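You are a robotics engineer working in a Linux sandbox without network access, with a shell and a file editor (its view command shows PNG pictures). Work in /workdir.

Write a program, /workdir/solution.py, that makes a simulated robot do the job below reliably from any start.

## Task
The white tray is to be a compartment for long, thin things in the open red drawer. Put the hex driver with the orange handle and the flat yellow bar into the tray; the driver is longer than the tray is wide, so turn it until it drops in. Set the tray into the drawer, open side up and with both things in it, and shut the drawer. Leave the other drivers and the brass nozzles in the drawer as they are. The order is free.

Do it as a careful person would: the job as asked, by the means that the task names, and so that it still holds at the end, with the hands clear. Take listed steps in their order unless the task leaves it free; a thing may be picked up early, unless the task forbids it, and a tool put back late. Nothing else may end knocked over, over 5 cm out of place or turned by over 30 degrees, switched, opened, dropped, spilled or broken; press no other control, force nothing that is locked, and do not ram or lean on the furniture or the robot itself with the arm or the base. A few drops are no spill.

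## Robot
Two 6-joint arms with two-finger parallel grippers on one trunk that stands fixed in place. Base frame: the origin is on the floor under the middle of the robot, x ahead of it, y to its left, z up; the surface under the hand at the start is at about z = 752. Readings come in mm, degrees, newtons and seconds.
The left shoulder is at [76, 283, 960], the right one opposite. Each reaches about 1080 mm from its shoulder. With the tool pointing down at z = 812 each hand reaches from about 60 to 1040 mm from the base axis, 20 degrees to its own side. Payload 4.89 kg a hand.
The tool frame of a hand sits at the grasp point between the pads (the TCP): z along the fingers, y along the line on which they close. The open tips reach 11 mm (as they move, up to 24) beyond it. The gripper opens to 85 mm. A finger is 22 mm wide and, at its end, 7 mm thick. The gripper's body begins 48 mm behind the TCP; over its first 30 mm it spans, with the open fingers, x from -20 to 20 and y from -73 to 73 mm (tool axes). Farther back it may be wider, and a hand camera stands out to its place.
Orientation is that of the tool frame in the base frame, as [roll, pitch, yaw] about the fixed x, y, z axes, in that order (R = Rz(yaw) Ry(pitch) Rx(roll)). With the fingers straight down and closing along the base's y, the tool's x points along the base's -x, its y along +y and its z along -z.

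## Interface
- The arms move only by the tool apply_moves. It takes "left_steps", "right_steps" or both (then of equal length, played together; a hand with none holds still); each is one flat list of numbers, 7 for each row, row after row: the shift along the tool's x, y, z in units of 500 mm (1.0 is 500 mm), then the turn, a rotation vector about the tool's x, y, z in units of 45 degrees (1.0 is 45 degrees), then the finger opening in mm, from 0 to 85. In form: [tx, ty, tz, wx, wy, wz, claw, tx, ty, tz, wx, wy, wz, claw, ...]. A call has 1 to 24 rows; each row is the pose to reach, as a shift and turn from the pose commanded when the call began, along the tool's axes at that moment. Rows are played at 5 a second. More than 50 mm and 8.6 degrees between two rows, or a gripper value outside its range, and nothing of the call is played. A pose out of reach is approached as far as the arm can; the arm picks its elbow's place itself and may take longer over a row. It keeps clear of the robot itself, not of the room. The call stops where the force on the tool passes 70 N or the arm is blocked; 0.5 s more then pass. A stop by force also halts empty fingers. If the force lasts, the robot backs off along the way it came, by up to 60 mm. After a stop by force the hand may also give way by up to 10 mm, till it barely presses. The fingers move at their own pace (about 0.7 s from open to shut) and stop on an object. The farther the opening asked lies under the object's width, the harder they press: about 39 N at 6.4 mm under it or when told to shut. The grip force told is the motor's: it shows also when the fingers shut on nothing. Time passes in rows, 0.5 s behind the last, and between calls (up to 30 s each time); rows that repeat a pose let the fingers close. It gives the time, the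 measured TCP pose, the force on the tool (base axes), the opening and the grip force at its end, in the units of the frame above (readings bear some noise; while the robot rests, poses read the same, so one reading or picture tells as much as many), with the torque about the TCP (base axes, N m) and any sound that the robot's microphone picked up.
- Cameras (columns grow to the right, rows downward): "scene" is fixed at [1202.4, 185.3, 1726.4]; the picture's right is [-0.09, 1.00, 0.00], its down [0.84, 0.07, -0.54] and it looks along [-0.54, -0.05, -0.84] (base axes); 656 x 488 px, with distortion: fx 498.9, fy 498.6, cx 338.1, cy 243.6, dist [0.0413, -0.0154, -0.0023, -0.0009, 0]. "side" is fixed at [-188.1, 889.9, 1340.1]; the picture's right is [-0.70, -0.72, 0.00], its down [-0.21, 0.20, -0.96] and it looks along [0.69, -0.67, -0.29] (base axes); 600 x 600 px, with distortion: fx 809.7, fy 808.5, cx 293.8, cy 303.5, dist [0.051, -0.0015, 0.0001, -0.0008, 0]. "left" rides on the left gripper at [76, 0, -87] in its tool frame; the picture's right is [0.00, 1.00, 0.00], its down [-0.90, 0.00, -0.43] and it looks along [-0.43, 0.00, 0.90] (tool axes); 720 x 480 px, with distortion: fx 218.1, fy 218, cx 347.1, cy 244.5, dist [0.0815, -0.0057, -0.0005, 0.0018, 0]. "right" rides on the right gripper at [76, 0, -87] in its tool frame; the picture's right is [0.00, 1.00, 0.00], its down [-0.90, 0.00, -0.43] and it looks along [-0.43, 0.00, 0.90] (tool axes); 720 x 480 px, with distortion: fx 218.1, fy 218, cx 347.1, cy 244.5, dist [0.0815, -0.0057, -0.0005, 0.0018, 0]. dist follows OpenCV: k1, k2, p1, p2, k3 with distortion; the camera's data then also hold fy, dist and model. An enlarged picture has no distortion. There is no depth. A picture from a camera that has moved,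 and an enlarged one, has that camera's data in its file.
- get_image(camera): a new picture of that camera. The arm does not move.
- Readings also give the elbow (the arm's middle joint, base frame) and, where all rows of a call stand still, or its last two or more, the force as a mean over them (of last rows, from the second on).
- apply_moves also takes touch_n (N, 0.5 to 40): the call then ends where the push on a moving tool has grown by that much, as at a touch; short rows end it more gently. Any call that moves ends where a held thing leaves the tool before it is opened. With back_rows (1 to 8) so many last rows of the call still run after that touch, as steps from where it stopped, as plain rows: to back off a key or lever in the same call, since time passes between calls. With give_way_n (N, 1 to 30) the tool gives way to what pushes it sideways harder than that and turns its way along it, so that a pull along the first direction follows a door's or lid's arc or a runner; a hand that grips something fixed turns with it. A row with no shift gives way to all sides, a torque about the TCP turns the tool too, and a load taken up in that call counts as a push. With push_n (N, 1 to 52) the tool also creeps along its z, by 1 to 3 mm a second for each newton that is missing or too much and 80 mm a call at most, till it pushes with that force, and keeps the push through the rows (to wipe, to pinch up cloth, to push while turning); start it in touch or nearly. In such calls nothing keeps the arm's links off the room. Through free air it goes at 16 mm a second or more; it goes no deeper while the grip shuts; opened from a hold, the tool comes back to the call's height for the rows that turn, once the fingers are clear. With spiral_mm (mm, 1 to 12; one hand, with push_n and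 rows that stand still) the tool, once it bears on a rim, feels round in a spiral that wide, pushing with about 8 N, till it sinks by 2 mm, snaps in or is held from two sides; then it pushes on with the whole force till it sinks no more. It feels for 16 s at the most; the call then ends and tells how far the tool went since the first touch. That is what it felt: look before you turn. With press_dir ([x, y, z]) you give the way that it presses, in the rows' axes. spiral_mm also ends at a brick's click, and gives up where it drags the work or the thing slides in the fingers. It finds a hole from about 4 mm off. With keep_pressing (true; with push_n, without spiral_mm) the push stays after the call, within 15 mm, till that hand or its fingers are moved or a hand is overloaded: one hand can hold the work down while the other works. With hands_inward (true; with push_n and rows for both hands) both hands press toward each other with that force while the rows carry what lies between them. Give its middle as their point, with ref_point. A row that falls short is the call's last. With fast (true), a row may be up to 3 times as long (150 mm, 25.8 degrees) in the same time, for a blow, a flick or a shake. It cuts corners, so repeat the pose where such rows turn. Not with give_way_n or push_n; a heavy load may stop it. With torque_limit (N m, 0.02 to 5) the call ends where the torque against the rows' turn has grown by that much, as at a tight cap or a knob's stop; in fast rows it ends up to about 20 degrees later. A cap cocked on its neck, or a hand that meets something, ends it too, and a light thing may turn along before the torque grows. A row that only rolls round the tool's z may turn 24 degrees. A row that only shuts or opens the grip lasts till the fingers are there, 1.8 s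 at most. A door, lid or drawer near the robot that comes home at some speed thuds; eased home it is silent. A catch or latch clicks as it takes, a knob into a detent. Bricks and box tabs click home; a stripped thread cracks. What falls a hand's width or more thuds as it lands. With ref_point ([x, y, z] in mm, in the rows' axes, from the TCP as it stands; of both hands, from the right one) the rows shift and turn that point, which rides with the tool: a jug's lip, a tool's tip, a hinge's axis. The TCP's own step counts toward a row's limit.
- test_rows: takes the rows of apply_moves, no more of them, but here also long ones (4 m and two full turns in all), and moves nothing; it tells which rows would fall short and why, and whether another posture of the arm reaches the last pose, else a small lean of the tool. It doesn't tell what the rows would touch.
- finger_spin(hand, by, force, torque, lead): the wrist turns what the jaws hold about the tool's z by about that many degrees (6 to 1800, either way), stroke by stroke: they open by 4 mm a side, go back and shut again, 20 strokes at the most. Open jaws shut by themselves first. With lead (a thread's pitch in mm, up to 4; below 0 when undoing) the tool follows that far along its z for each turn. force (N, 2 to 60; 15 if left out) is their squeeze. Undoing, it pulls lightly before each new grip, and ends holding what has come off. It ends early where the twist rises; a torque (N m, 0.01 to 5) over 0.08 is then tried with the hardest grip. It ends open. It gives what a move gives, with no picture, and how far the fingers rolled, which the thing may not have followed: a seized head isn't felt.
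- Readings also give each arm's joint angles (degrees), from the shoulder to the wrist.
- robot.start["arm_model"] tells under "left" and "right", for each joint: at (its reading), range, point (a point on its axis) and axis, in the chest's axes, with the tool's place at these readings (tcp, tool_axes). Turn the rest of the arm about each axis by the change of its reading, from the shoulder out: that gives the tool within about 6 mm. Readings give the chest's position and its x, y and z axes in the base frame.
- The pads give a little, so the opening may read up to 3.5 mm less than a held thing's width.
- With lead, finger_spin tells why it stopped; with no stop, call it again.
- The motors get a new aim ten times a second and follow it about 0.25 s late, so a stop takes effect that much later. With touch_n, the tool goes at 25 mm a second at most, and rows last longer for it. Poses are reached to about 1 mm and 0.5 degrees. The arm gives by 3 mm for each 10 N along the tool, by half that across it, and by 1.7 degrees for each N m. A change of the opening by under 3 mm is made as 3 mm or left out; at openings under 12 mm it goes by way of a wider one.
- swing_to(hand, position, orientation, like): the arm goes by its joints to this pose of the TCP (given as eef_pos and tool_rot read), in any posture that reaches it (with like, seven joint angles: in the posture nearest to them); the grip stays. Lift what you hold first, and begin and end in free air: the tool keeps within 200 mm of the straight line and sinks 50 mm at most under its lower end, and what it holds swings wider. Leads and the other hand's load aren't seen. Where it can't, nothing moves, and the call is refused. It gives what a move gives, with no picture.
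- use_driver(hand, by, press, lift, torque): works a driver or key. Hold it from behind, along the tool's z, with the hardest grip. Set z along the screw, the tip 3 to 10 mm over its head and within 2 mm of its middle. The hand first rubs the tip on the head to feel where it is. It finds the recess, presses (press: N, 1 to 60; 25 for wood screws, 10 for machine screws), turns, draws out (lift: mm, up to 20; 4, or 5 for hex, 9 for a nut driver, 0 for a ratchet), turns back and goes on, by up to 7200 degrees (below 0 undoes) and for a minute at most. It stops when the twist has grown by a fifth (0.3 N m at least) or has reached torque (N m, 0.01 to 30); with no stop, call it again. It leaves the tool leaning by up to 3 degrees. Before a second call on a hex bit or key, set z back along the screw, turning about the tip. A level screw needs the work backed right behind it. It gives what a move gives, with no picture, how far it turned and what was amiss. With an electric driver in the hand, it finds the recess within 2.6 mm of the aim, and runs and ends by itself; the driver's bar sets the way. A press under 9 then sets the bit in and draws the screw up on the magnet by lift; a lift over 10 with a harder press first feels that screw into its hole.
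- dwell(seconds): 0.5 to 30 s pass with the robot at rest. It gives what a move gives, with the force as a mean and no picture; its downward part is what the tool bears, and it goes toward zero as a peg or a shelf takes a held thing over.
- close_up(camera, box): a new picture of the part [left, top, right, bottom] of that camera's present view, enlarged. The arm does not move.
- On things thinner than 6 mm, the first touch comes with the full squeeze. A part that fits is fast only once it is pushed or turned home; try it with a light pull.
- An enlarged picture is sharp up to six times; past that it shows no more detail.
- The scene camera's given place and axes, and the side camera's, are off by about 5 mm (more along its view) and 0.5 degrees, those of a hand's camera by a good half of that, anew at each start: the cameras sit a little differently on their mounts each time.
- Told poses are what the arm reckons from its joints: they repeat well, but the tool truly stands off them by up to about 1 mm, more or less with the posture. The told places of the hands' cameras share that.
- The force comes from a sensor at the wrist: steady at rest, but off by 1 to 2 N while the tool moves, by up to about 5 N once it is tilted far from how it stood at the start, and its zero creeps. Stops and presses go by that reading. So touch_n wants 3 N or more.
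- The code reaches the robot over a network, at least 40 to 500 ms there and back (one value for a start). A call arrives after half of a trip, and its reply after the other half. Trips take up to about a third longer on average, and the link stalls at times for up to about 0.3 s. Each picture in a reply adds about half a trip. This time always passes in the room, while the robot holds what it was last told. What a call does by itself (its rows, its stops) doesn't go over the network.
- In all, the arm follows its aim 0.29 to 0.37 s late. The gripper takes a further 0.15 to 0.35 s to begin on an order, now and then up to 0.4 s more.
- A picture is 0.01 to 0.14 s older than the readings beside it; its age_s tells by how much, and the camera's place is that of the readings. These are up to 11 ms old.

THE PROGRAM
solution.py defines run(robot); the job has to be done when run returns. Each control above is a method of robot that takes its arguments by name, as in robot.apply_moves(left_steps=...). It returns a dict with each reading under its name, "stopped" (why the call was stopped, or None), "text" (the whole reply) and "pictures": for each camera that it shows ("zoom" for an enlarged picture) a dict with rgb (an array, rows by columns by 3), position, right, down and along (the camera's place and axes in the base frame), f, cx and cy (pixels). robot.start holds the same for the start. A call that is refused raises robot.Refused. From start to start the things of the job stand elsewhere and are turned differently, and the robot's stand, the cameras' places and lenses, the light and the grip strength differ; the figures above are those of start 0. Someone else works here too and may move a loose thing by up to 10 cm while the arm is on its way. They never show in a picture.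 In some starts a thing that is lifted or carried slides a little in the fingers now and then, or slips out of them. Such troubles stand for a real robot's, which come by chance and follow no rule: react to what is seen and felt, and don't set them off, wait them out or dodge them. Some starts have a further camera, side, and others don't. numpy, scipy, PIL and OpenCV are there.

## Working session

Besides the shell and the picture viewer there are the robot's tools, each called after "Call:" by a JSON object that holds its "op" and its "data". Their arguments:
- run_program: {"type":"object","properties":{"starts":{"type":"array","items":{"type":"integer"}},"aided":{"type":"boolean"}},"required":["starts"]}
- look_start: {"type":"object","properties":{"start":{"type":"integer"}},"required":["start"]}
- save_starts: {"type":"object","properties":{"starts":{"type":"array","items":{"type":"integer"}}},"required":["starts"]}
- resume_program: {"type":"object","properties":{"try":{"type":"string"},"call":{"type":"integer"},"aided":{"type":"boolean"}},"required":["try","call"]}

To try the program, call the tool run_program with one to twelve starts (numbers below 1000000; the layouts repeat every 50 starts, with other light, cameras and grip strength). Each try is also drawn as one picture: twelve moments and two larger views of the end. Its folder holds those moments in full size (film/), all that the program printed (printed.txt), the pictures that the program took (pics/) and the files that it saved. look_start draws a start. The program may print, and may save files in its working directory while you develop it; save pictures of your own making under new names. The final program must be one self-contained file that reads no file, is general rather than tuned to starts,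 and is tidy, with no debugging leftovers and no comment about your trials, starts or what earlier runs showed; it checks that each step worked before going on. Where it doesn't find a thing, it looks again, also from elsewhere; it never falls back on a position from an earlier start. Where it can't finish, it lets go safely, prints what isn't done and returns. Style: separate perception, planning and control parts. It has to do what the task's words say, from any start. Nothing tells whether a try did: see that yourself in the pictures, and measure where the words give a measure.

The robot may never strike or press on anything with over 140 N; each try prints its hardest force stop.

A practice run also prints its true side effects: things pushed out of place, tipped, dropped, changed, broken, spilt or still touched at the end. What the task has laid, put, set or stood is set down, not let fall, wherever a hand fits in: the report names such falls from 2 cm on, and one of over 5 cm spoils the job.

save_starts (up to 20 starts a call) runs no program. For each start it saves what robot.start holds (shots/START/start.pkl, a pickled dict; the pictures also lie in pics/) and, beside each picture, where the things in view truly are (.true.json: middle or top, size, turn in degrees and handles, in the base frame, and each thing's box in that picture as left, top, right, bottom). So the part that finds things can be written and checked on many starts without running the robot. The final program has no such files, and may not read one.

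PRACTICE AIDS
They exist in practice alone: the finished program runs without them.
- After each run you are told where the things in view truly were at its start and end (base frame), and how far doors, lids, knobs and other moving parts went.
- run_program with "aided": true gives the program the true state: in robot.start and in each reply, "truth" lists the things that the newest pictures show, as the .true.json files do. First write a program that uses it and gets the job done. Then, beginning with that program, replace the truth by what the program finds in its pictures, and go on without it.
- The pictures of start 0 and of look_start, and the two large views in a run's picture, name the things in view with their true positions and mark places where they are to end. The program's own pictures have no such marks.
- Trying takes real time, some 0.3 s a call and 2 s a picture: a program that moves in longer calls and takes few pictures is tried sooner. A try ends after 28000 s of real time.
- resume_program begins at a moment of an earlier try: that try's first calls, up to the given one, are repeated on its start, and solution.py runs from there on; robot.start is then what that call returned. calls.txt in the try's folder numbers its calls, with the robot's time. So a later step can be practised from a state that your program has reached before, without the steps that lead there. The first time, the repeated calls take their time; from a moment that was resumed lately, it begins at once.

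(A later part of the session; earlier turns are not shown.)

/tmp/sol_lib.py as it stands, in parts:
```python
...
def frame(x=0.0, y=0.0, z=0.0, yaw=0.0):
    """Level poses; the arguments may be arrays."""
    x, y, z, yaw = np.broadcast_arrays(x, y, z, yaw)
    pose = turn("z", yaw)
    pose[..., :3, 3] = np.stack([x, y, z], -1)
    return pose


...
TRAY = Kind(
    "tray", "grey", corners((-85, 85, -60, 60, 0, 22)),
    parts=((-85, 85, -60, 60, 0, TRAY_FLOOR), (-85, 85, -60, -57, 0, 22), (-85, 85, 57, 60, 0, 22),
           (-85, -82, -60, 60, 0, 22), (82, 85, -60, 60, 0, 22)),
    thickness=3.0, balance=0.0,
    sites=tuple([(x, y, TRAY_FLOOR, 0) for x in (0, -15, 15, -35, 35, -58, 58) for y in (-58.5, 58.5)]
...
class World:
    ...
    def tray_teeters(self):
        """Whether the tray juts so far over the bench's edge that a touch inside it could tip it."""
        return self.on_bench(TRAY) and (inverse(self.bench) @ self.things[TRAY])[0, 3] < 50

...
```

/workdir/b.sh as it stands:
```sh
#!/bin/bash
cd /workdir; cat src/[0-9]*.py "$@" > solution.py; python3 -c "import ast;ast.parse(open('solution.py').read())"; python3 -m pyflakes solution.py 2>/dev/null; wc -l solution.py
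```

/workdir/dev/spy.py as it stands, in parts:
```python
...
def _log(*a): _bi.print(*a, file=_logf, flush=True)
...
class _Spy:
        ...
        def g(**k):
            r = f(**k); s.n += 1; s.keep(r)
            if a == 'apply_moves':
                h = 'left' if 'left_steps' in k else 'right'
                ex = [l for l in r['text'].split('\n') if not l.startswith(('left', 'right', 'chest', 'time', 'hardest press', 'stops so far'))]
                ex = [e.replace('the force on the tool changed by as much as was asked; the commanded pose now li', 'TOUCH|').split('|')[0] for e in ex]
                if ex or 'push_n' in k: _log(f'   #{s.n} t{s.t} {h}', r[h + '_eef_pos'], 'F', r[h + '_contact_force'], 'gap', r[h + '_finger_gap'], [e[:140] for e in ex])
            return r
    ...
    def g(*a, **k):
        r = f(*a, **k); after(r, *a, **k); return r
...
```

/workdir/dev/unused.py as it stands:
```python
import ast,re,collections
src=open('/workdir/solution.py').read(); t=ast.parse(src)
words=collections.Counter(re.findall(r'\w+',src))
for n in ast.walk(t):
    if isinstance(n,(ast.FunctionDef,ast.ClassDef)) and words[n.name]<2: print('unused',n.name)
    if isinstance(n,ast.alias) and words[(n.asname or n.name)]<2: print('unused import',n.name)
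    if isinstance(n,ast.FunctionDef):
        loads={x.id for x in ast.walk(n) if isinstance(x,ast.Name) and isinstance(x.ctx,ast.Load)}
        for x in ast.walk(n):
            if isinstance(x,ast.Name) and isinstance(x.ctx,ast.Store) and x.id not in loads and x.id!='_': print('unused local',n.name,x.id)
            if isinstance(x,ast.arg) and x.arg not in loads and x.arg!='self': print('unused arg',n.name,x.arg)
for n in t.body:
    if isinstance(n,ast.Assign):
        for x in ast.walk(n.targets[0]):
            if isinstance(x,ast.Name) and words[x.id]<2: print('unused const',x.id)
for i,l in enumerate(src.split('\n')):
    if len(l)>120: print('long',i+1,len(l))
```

Call:
{"op": "run_program", "data": {"starts": [9,806], "aided": true}}

```text
start 9: the program ran to its end; ended at 248 s after 105 calls; force stops 0; side effects: none; picture: runs/034_start9/film.png
truly, at the start (base frame, mm): hex driver middle [820.0, 318.0, 910.0], turned -1.0 degrees; white sorting tray top [988.0, 26.0, 903.0], turned -13.0 degrees; test bar middle [1045.0, -111.0, 905.0], turned 174.0 degrees; sorting tray middle [988.0, 26.0, 911.0], turned -13.0 degrees; inside of the third island drawer top [594.0, -33.0, 752.0], turned -90.0 degrees; third island drawer middle [536.0, -33.0, 784.0], slid to 300.0 (shut 0.0, open 312.0); brass nozzle middle [548.0, -243.0, 762.0], turned -77.0 degrees; brass nozzle middle [547.0, -207.0, 762.0], turned -104.0 degrees; brass nozzle middle [548.0, -153.0, 762.0], turned -84.0 degrees; brass nozzle middle [549.0, -114.0, 762.0], turned -76.0 degrees; printed cube middle [980.0, 295.0, 914.0], turned 0.0 degrees; brass nozzle middle [548.0, -60.0, 762.0], turned -97.0 degrees
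truly, at the end (base frame, mm): hex driver middle [840.0, 64.0, 765.0], turned 101.0 degrees; test bar middle [881.0, 68.0, 760.0], turned -80.0 degrees; sorting tray middle [856.0, 68.0, 763.0], turned 102.0 degrees; third island drawer middle [836.0, -33.0, 784.0], slid to -0.0 (shut 0.0, open 312.0)
truly, parts that move: third island drawer slides from 0 (shut) to 312 (open) mm: 300 at the start, -0 to 300 on the way, -0 at the end; white printer gantry slides from -100 (shut) to 10 (open) mm: -0 at the start, -0 to -0 on the way, -0 at the end; white printer model dial turns from 0 (shut) to 60 (open) degrees: -0 at the start, -0 to -0 on the way, -0 at the end; white printer bed carriage slides from -50 (shut) to 30 (open) mm: -0 at the start, -0 to -0 on the way, -0 at the end; third pull-out board slides from 0 (shut) to 300 (open) mm: 0 at the start, 0 to 0 on the way, 0 at the end; second island drawer slides from 0 (shut) to 312 (open) mm: 0 at the start, 0 to 0 on the way, 0 at the end; second pull-out board slides from 0 (shut) to 300 (open) mm: 0 at the start, 0 to 0 on the way, 0 at the end; fourth island drawer slides from 0 (shut) to 312 (open) mm: 0 at the start, 0 to 0 on the way, 0 at the end
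Done: both things lie in the tray, the tray is in the drawer, and the drawer is shut.
calls 105 time 247.8 cpu 26

start 806: the program ran to its end; ended at 161 s after 75 calls; force stops 0; side effects: none; picture: runs/034_start806/film.png
truly, at the start (base frame, mm): hex driver middle [719.0, 183.0, 910.0], turned -2.0 degrees; white sorting tray top [727.0, 52.0, 903.0], turned 37.0 degrees; test bar middle [885.0, -172.0, 905.0], turned 28.0 degrees; sorting tray middle [727.0, 52.0, 911.0], turned 37.0 degrees; inside of the third island drawer top [544.0, 117.0, 752.0], turned -90.0 degrees; third island drawer middle [486.0, 117.0, 784.0], slid to 300.0 (shut 0.0, open 312.0); brass nozzle middle [498.0, -93.0, 762.0], turned -77.0 degrees; brass nozzle middle [497.0, -57.0, 762.0], turned -104.0 degrees; brass nozzle middle [498.0, -3.0, 762.0], turned -84.0 degrees; hex driver middle [597.0, 232.0, 762.0], turned -77.0 degrees; brass nozzle middle [499.0, 36.0, 762.0], turned -76.0 degrees
truly, at the end (base frame, mm): hex driver middle [813.0, 240.0, 765.0], turned 102.0 degrees; test bar middle [771.0, 231.0, 760.0], turned 102.0 degrees; sorting tray middle [796.0, 237.0, 763.0], turned 102.0 degrees; third island drawer middle [786.0, 117.0, 784.0], slid to -0.0 (shut 0.0, open 312.0)
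truly, parts that move: third island drawer slides from 0 (shut) to 312 (open) mm: 300 at the start, -0 to 300 on the way, -0 at the end; white printer model dial turns from 0 (shut) to 60 (open) degrees: -0 at the start, -0 to -0 on the way, -0 at the end; white printer print head slides from -90 (shut) to 90 (open) mm: 0 at the start, 0 to 0 on the way, 0 at the end; white printer gantry slides from -100 (shut) to 10 (open) mm: -0 at the start, -0 to -0 on the way, -0 at the end; white printer bed carriage slides from -50 (shut) to 30 (open) mm: -0 at the start, -0 to -0 on the way, -0 at the end; white printer home button slides from 0 (shut) to 3 (open) mm: -0 at the start, -0 to -0 on the way, -0 at the end; third pull-out board slides from 0 (shut) to 300 (open) mm: 0 at the start, 0 to 0 on the way, 0 at the end; white printer load and eject button slides from 0 (shut) to 3 (open) mm: -0 at the start, -0 to -0 on the way, -0 at the end
Done: both things lie in the tray, the tray is in the drawer, and the drawer is shut.
calls 75 time 160.3 cpu 22
```

```bash
cd /workdir; grep -h -B1 -A4 "draw from" runs/034_*/log.txt | cut -c1-200; cat > dev/force.py <<'EOF'

_pt = plan_transfer
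def plan_transfer(world, arms, grasps, goals, with_way=False):
    if with_way and grasps and grasps[0].kind is TRAY:
        if world.tray_teeters(): return None
        def odd(g):
            c = (g.tool @ frame(z=24))[:2, 3]; lean = np.degrees(np.arccos(-g.tool[2, 2]))
            return abs(c[1]) > 50 and 28 < abs(c[0]) < 45 and 30 < lean
        some = [g for g in grasps if odd(g) and g.balanced]
        _log('odd grasps', len(some))
        r = _pt(world, arms, some, goals, with_way)
        if r: return r
    return _pt(world, arms, grasps, goals, with_way)
EOF
./b.sh dev/spy.py dev/force.py
```

```text
   #14 settle bar [ 885.2 -173.9  905. ] yaw 28.5 tilt 0.0  ERR [-0.7 -1.7  0. ] yaw 0.5 tt 0 sc 1.00 sh 0.98
   draw from [ 885.2 -173.9  900. ] to [ 806.5 -162.9  900. ] contact [ 893.5 -159.7  934.9]
   #16 t35.4 left [894.0, -159.1, 934.8] F [-0.1, 0.2, 0.1] gap 0.0 ['stopped in row 9 (left hand): TOUCH']
   #20 settle bar [ 811.4 -163.6  905. ] yaw 28.4 tilt 0.0  ERR [-1.3 -1.1  0. ] yaw 0.4 tt 0 sc 1.00 sh 1.00
MOVE #20 t42.2 left driver -> tray tilt 0 skew 0 cant 0 at [-24.   0.] open 37 bal 1 cost 0
   #22 settle driver [718.6 182.7 910. ] yaw -2.1 tilt 0.0  ERR [-0.4 -0.3  0. ] yaw -0.1 tt 0 sc 0.98 sh 1.00
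--
   #14 settle bar [1047.3 -112.1  905. ] yaw 174.1 tilt 0.0  ERR [-2.4  0.8  0. ] yaw 0.1 tt 0 sc 0.95 sh 1.00
   draw from [1047.3 -112.1  900. ] to [ 855.9 -114.9  900. ] contact [ 990.3 -103.9  934.9]
   #16 t47.9 right [991.1, -104.0, 935.0] F [-2.5, -1.4, 1.8] gap 0.0 ['stopped in row 9 (right hand): TOUCH']
   #20 settle bar none
   #21 search bar [ 963.2 -114.9  905. ] yaw 173.7 tilt 0.0  ERR [-3.4  1.6  0. ] yaw -0.3 tt 0 sc 1.00 sh 1.00
MOVE #21 t59.6 right bar -> bench tilt 12 skew 0 cant 0 at [41.  0.] open 34 bal 0 cost 28
2134 solution.py
```

Call:
{"op": "resume_program", "data": {"try": "029_start3812", "call": 80, "aided": true}}

```text
start 3812: the program ran to its end; ended at 314 s after 60 calls; force stops 0; side effects: none; picture: runs/035_start3812/film.png
truly, at the start (base frame, mm): hex driver middle [849.0, 193.0, 910.0], turned -64.0 degrees; white sorting tray top [1011.0, 71.0, 903.0], turned 75.0 degrees; test bar middle [803.0, -222.0, 905.0], turned -95.0 degrees; sorting tray middle [1011.0, 71.0, 911.0], turned 75.0 degrees; inside of the third island drawer top [644.0, 17.0, 752.0], turned -90.0 degrees; third island drawer middle [586.0, 17.0, 784.0], slid to 300.0 (shut 0.0, open 312.0); hex driver middle [506.0, 137.0, 762.0], turned -78.0 degrees; hex driver middle [697.0, 132.0, 762.0], turned -77.0 degrees; brass nozzle middle [598.0, -193.0, 762.0], turned -77.0 degrees; brass nozzle middle [597.0, -157.0, 762.0], turned -104.0 degrees; brass nozzle middle [598.0, -10.0, 762.0], turned -97.0 degrees
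truly, at the end (base frame, mm): hex driver middle [881.0, 102.0, 765.0], turned -73.0 degrees; test bar middle [944.0, 107.0, 760.0], turned -74.0 degrees; sorting tray middle [910.0, 108.0, 763.0], turned 108.0 degrees; third island drawer middle [886.0, 17.0, 784.0], slid to -0.0 (shut 0.0, open 312.0)
truly, parts that move: third island drawer slides from 0 (shut) to 312 (open) mm: 300 at the start, -0 to 300 on the way, -0 at the end; white printer gantry slides from -100 (shut) to 10 (open) mm: -0 at the start, -0 to -0 on the way, -0 at the end; white printer bed carriage slides from -50 (shut) to 30 (open) mm: -0 at the start, -0 to -0 on the way, -0 at the end; white printer model dial turns from 0 (shut) to 60 (open) degrees: -0 at the start, -0 to -0 on the way, -0 at the end; third pull-out board slides from 0 (shut) to 300 (open) mm: 0 at the start, 0 to 0 on the way, 0 at the end
Done: both things lie in the tray, the tray is in the drawer, and the drawer is shut.
calls 56 time 313.9 cpu 20
```

```bash
cd /workdir; sed -n '/MOVE/,$p' runs/035_start3812/log.txt | cut -c1-200; grep odd runs/035_start3812/log.txt
```

```text
MOVE #15 t201.1 right tray -> bench tilt 0 skew 0 cant 0 at [-84.   0.] open 21 bal 1 cost 30
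   #19 settle tray [739.5  14.9 911. ] yaw 85.4 tilt 0.0  ERR [-1.1 -0.6  0. ] yaw -0.6 tt 0 sc 1.00 sh 0.91
   #19 settle driver [710.8  18.6 913. ] yaw -95.7 tilt 0.0  ERR [2.2 2.  0. ] yaw -0.7 tt 46 sc 0.81 sh 1.00
   #19 settle bar [770.2   2.1 908. ] yaw 83.6 tilt 0.0  ERR [ 0.1 -0.2  0. ] yaw -0.4 tt 0 sc 0.99 sh 1.00
   #24 in hand tray [740.4  14.6 946.2] yaw 85.5 tilt 1.1  ERR [-0.3 -1.4  0.2] yaw -0.5 tt 1 moved [-0.3 -0.6 -0.8]
   #26 in hand tray [826.1   7.8 946.3] yaw 85.4 tilt 0.3  ERR [-0.1 -1.1  0.3] yaw -0.6 tt 0 moved [-0.  -0.3 -0.5]
   #28 t236.8 right [820.0, -75.9, 928.7] F [0.3, 0.3, 0.5] gap 2.9 ['stopped in row 3 (right hand): TOUCH']
   #28 lower True [-0.1 -0.2 -0.3]
   #31 settle tray [825.3   6.9 911. ] yaw 85.0 tilt 0.0  ERR [-1.1  0.6  0. ] yaw -1.0 tt 0 sc 0.96 sh 0.91
   #31 settle driver [797.6  10.8 913. ] yaw -95.8 tilt 0.0  ERR [2.  1.8 0. ] yaw -0.8 tt 46 sc 0.81 sh 1.00
   #31 settle bar [857.   -5.7 908. ] yaw 83.5 tilt 0.0  ERR [-0.7 -0.1  0. ] yaw -0.5 tt 0 sc 1.00 sh 1.00
odd grasps 28
MOVE #31 t240.4 right tray -> drawer tilt 35 skew 0 cant 0 at [-30.  58.] open 21 bal 1 cost 74
   #33 settle tray [826.3   8.2 911. ] yaw 85.5 tilt 0.0  ERR [ 0.2 -0.3  0. ] yaw -0.5 tt 0 sc 1.00 sh 0.90
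   #33 settle driver [797.   13.9 913. ] yaw -96.1 tilt 0.0  ERR [-0.9  0.9  0. ] yaw -1.1 tt 46 sc 0.96 sh 0.57
   #33 settle bar [857.9  -4.5 908. ] yaw 83.3 tilt 0.0  ERR [ 0.6 -0.9  0. ] yaw -0.7 tt 0 sc 0.89 sh 0.89
   #38 in hand tray [826.1   8.6 946.5] yaw 85.1 tilt 0.1  ERR [ 0.7 -1.1 -0.5] yaw -0.9 tt 0 moved [ 1.1 -0.6  0.2]
   #40 in hand tray [611.9 109.3 797.8] yaw 107.6 tilt 0.2  ERR [-0.  -0.9 -1.2] yaw -0.4 tt 0 moved [-0.5 -0.1 -1.4]
   #42 t264.9 right [568.6, 48.4, 782.2] F [1.8, 0.1, -0.3] gap 2.9 ['stopped in row 3 (right hand): TOUCH']
   #42 lower True [ 0.7 -0.5 -2. ]
   #45 settle tray [611.  107.2 763. ] yaw 107.5 tilt 0.0  ERR [-1.1 -0.7  0. ] yaw -0.5 tt 0 sc 0.96 sh 0.90
   #45 settle driver [581.4 102.1 765. ] yaw -74.4 tilt 0.0  ERR [0.1 0.4 0. ] yaw -1.4 tt 46 sc 0.92 sh 0.43
   #45 settle bar [644.6 108.5 760. ] yaw 105.5 tilt 0.0  ERR [ 1.2 -0.9  0. ] yaw -0.5 tt 0 sc 0.98 sh 0.91
   #54 t307.3 left [708.8, 13.6, 864.6] F [-2.5, 0.4, -1.2] gap 0.0 ['stopped in row 5 (left hand): TOUCH']
Done: both things lie in the tray, the tray is in the drawer, and the drawer is shut.
calls 56 time 313.9 cpu 20
odd grasps 28
```

```bash
cd /workdir; ./b.sh; awk 'length>120' solution.py | wc -l; cd dev; export PYTHONPATH=.:$PYTHONPATH; python unused.py; (timeout 560 python fuzz.py 0:50 10140:10160 > /tmp/f1.txt &  timeout 560 python fuzz.py 400:450 20000:20010 > /tmp/f2.txt; wait); cut -c1-200 /tmp/f1.txt /tmp/f2.txt
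```

```text
2019 solution.py
0
20003 bench [572. 172.] driver [ 88. 242.] -49 bar [ 588. -114.] -115 tray [198.  47.] -3 load  FAILED cpu 35
   left driver tilt 0 skew 0 cant 0 at [-24.   0.] open 37 bal 1 cost 0 -> tray [212.  58.]
   FAIL no move
```

```bash
cd /workdir/dev; export PYTHONPATH=.:$PYTHONPATH; wc /tmp/f1.txt /tmp/f2.txt; uptime; ps aux --sort=-%cpu | head -5; (OMP_NUM_THREADS=1 python fuzz.py 0:50 10140:10160 > /tmp/f1.txt &  OMP_NUM_THREADS=1 python fuzz.py 400:450 20000:20010 > /tmp/f2.txt; wait); cut -c1-200 /tmp/f1.txt /tmp/f2.txt
```

```text
  0   0   0 /tmp/f1.txt
  3  46 218 /tmp/f2.txt
  3  46 218 total
 19:56:35 up  7:34,  0 users,  load average: 1.84, 1.71, 1.08
USER       PID %CPU %MEM    VSZ   RSS TTY      STAT START   TIME COMMAND
root      1661  0.3  0.0      0     0 ?        I    13:05   1:34 [kdamond.0]
root         1  0.3  0.3  67568 14544 ?        S<Ll 12:21   1:39 /process_api --firecracker-init --addr 0.0.0.0:2024 --max-ws-buffer-size 32768 --block-local-connections --log-vsock-port 5002 --control-vsock-port 5001 --listen-vsock-port 2024 --tcp-readiness-only --auth-required
root        43  0.0  0.0      0     0 ?        SN   12:21   0:09 [khugepaged]
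Still running in the background as job /tmp/bash_jobs.1000/bc8bbc7fbcd8 (pid 10580).
```

```bash
cut -c1-200 /tmp/f1.txt /tmp/f2.txt; cd /workdir; ./b.sh; cp solution.py dev/final_v3.py; diff dev/final_v2.py solution.py; cat dev/chk.py; ls runs | sed 's/.*_start//' | sort -n | uniq | tr '\n' ' '
```

```text
ok 70 of 70 cpu 7.9 moves [ 0 14  4 31 20  1]
20003 bench [572. 172.] driver [ 88. 242.] -49 bar [ 588. -114.] -115 tray [198.  47.] -3 load  FAILED cpu 37
   left driver tilt 0 skew 0 cant 0 at [-24.   0.] open 37 bal 1 cost 0 -> tray [212.  58.]
   FAIL no move
20007 bench [572. 172.] driver [ 73. 171.] -115 bar [ 610. -111.] -69 tray [216. -16.] 154 load  FAILED cpu 64
   left driver tilt 0 skew 0 cant 0 at [-24.   0.] open 37 bal 1 cost 0 -> tray [232. -10.]
   FAIL no move
ok 58 of 60 cpu 10.6 moves [ 0  2  0 36 20  2]
2019 solution.py
349a350,353
>     def tray_teeters(self):
>         """Whether the tray juts so far over the bench's edge that a touch inside it could tip it."""
>         return self.on_bench(TRAY) and (inverse(self.bench) @ self.things[TRAY])[0, 3] < 50
> 
1118,1123c1122,1127
<     offset = np.abs(np.where(direction == 0, x - kind.balance, 30 + np.abs(y)))
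<     balanced = (offset < 16) & (cant == 0)
<     if kind is TRAY:
<         balanced &= np.abs(lean) < 25
<     cost = (0.5 * np.abs(lean) + 1.2 * np.abs(skew) + 2.5 * np.abs(cant) + 0.5 * offset + 1.5 * (9 - slack))
<     keep = balanced if plain else slice(None)
---
>     offset = np.abs(np.where(direction == 0, x - kind.balance, y))
>     balanced = (cant == 0) & ((offset < 36) & (np.abs(lean) < 36) if kind is TRAY else offset < 16)
>     cost = 0.5 * np.abs(lean) + 1.2 * np.abs(skew) + 2.5 * np.abs(cant) + 0.5 * offset + 1.5 * (9 - slack)
>     central = (direction == 0) & (offset < 16)
>     cost += 25 * (kind is TRAY) * ~central
>     keep = central if plain else slice(None)
1450a1455,1459
>         if not tool_grasps:
>             grasp = plan_transfer(world, arms, find_grasps(world, arms, TRAY), drawer_spots, with_way=True)
>             yield grasp and Move(grasp, "drawer")
>         if world.tray_teeters():
>             yield plan_tray_relay(world, arms, {}, lambda after: not after.tray_teeters())
1459,1461d1467
<         if not tool_grasps:
<             grasp = plan_transfer(world, arms, find_grasps(world, arms, TRAY), drawer_spots, with_way=True)
<             yield grasp and Move(grasp, "drawer")
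1841a1848
>             pick = grasp.pick_pose(self.world)
1845c1852
<                 self.world.misses.append(grasp.pick_pose(self.world))
---
>                 self.world.misses.append(pick)
1851a1859
>         self.world.misses += [pick, grasp.pick_pose(self.world)]
1934,1935c1942
<         hand, contact = grasp.hand, grasp.pick_pose(self.world)
<         place = move.spots[0][0]
---
>         hand, contact, things = grasp.hand, grasp.pick_pose(self.world), self.world.things
1938,1942c1945,1948
<         if distance(body.pose(hand), contact) < 3.5:
<             pressing = frame(z=-1.5) @ body.pose(hand)
<             body.follow(hand, line(pressing, frame(*(place - self.world.things[grasp.kind])[:3, 3]) @ pressing), 10.0)
<             self.world.things[grasp.kind] = place
<         else:
---
>         pinned = distance(body.pose(hand), contact) < 3.5
>         pressing = frame(z=-1.5) @ body.pose(hand)
>         slide = line(pressing, frame(*(move.spots[0][0] - things[grasp.kind])[:3, 3]) @ pressing)
>         if not pinned or body.follow(hand, slide, 10.0, touch_n=20):
1943a1950
>         things[grasp.kind] = frame(*(body.pose(hand) - pressing)[:2, 3]) @ things[grasp.kind]
import numpy as np, sys
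# start: driver(x,y,z,yaw), bar, tray
R={1043:((604,397,765,147),(581,362,760,147),(597,382,763,147)),
1114:((837,73,765,100),(878,86,760,-79),(854,79,763,101)),
1200:((869,131,765,102),(827,122,760,102),(852,128,763,-78)),
1305:((837,15,765,-78),(878,22,760,101),(853,21,763,-78)),
1411:((836,66,765,-78),(877,75,760,102),(853,69,763,-78)),
1517:((813,89,765,-76),(770,83,760,-78),(798,87,763,102)),
1622:((803,34,765,97),(768,27,760,-85),(799,35,763,102)),
1728:((739,-34,765,102),(781,-25,760,-79),(755,-26,763,102)),
1833:((835,67,765,101),(879,59,760,-80),(852,71,763,-78)),
1939:((819,22,765,-78),(776,13,760,-77),(801,21,763,-78)),
2046:((836,68,765,-78),(880,61,760,-79),(853,74,763,-78)),
2102:((810,99,765,-83),(759,96,760,101),(798,98,763,102))}
def rot(a): a=np.radians(a); return np.array([[np.cos(a),-np.sin(a)],[np.sin(a),np.cos(a)]])
for s,(d,b,t) in R.items():
    o=[]
    for th,pts in ((d,[(-77,10),(-77,-10),(11,10),(11,-10),(77,2),(77,-2)]),(b,[(x,y) for x in (-55,55) for y in (-8,8)])):
        p=(np.array(pts)@rot(th[3]).T+th[:2]-np.array(t[:2]))@rot(t[3]); o.append(round(float((np.array([82,57])-abs(p)).min()),1))
    print(s,'least gap to the walls: driver, bar',o)
0 1 2 3 4 5 6 7 8 9 10 11 12 13 14 15 16 17 18 19 20 21 22 23 24 25 26 27 28 29 30 31 32 33 34 35 36 37 38 39 40 41 42 43 44 45 46 47 48 49 51 54 57 61 63 68 72 77 78 79 93 101 104 107 118 125 143 156 159 173 193 224 302 355 410 464 516 569 620 676 700 753 803 806 812 825 858 861 878 912 965 1017 1043 1071 1114 1124 1200 1305 1411 1517 1622 1728 1833 1939 2046 2102 3001 3103 3204 3306 3407 3508 3609 3710 3812 3913 4015 4143 
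```

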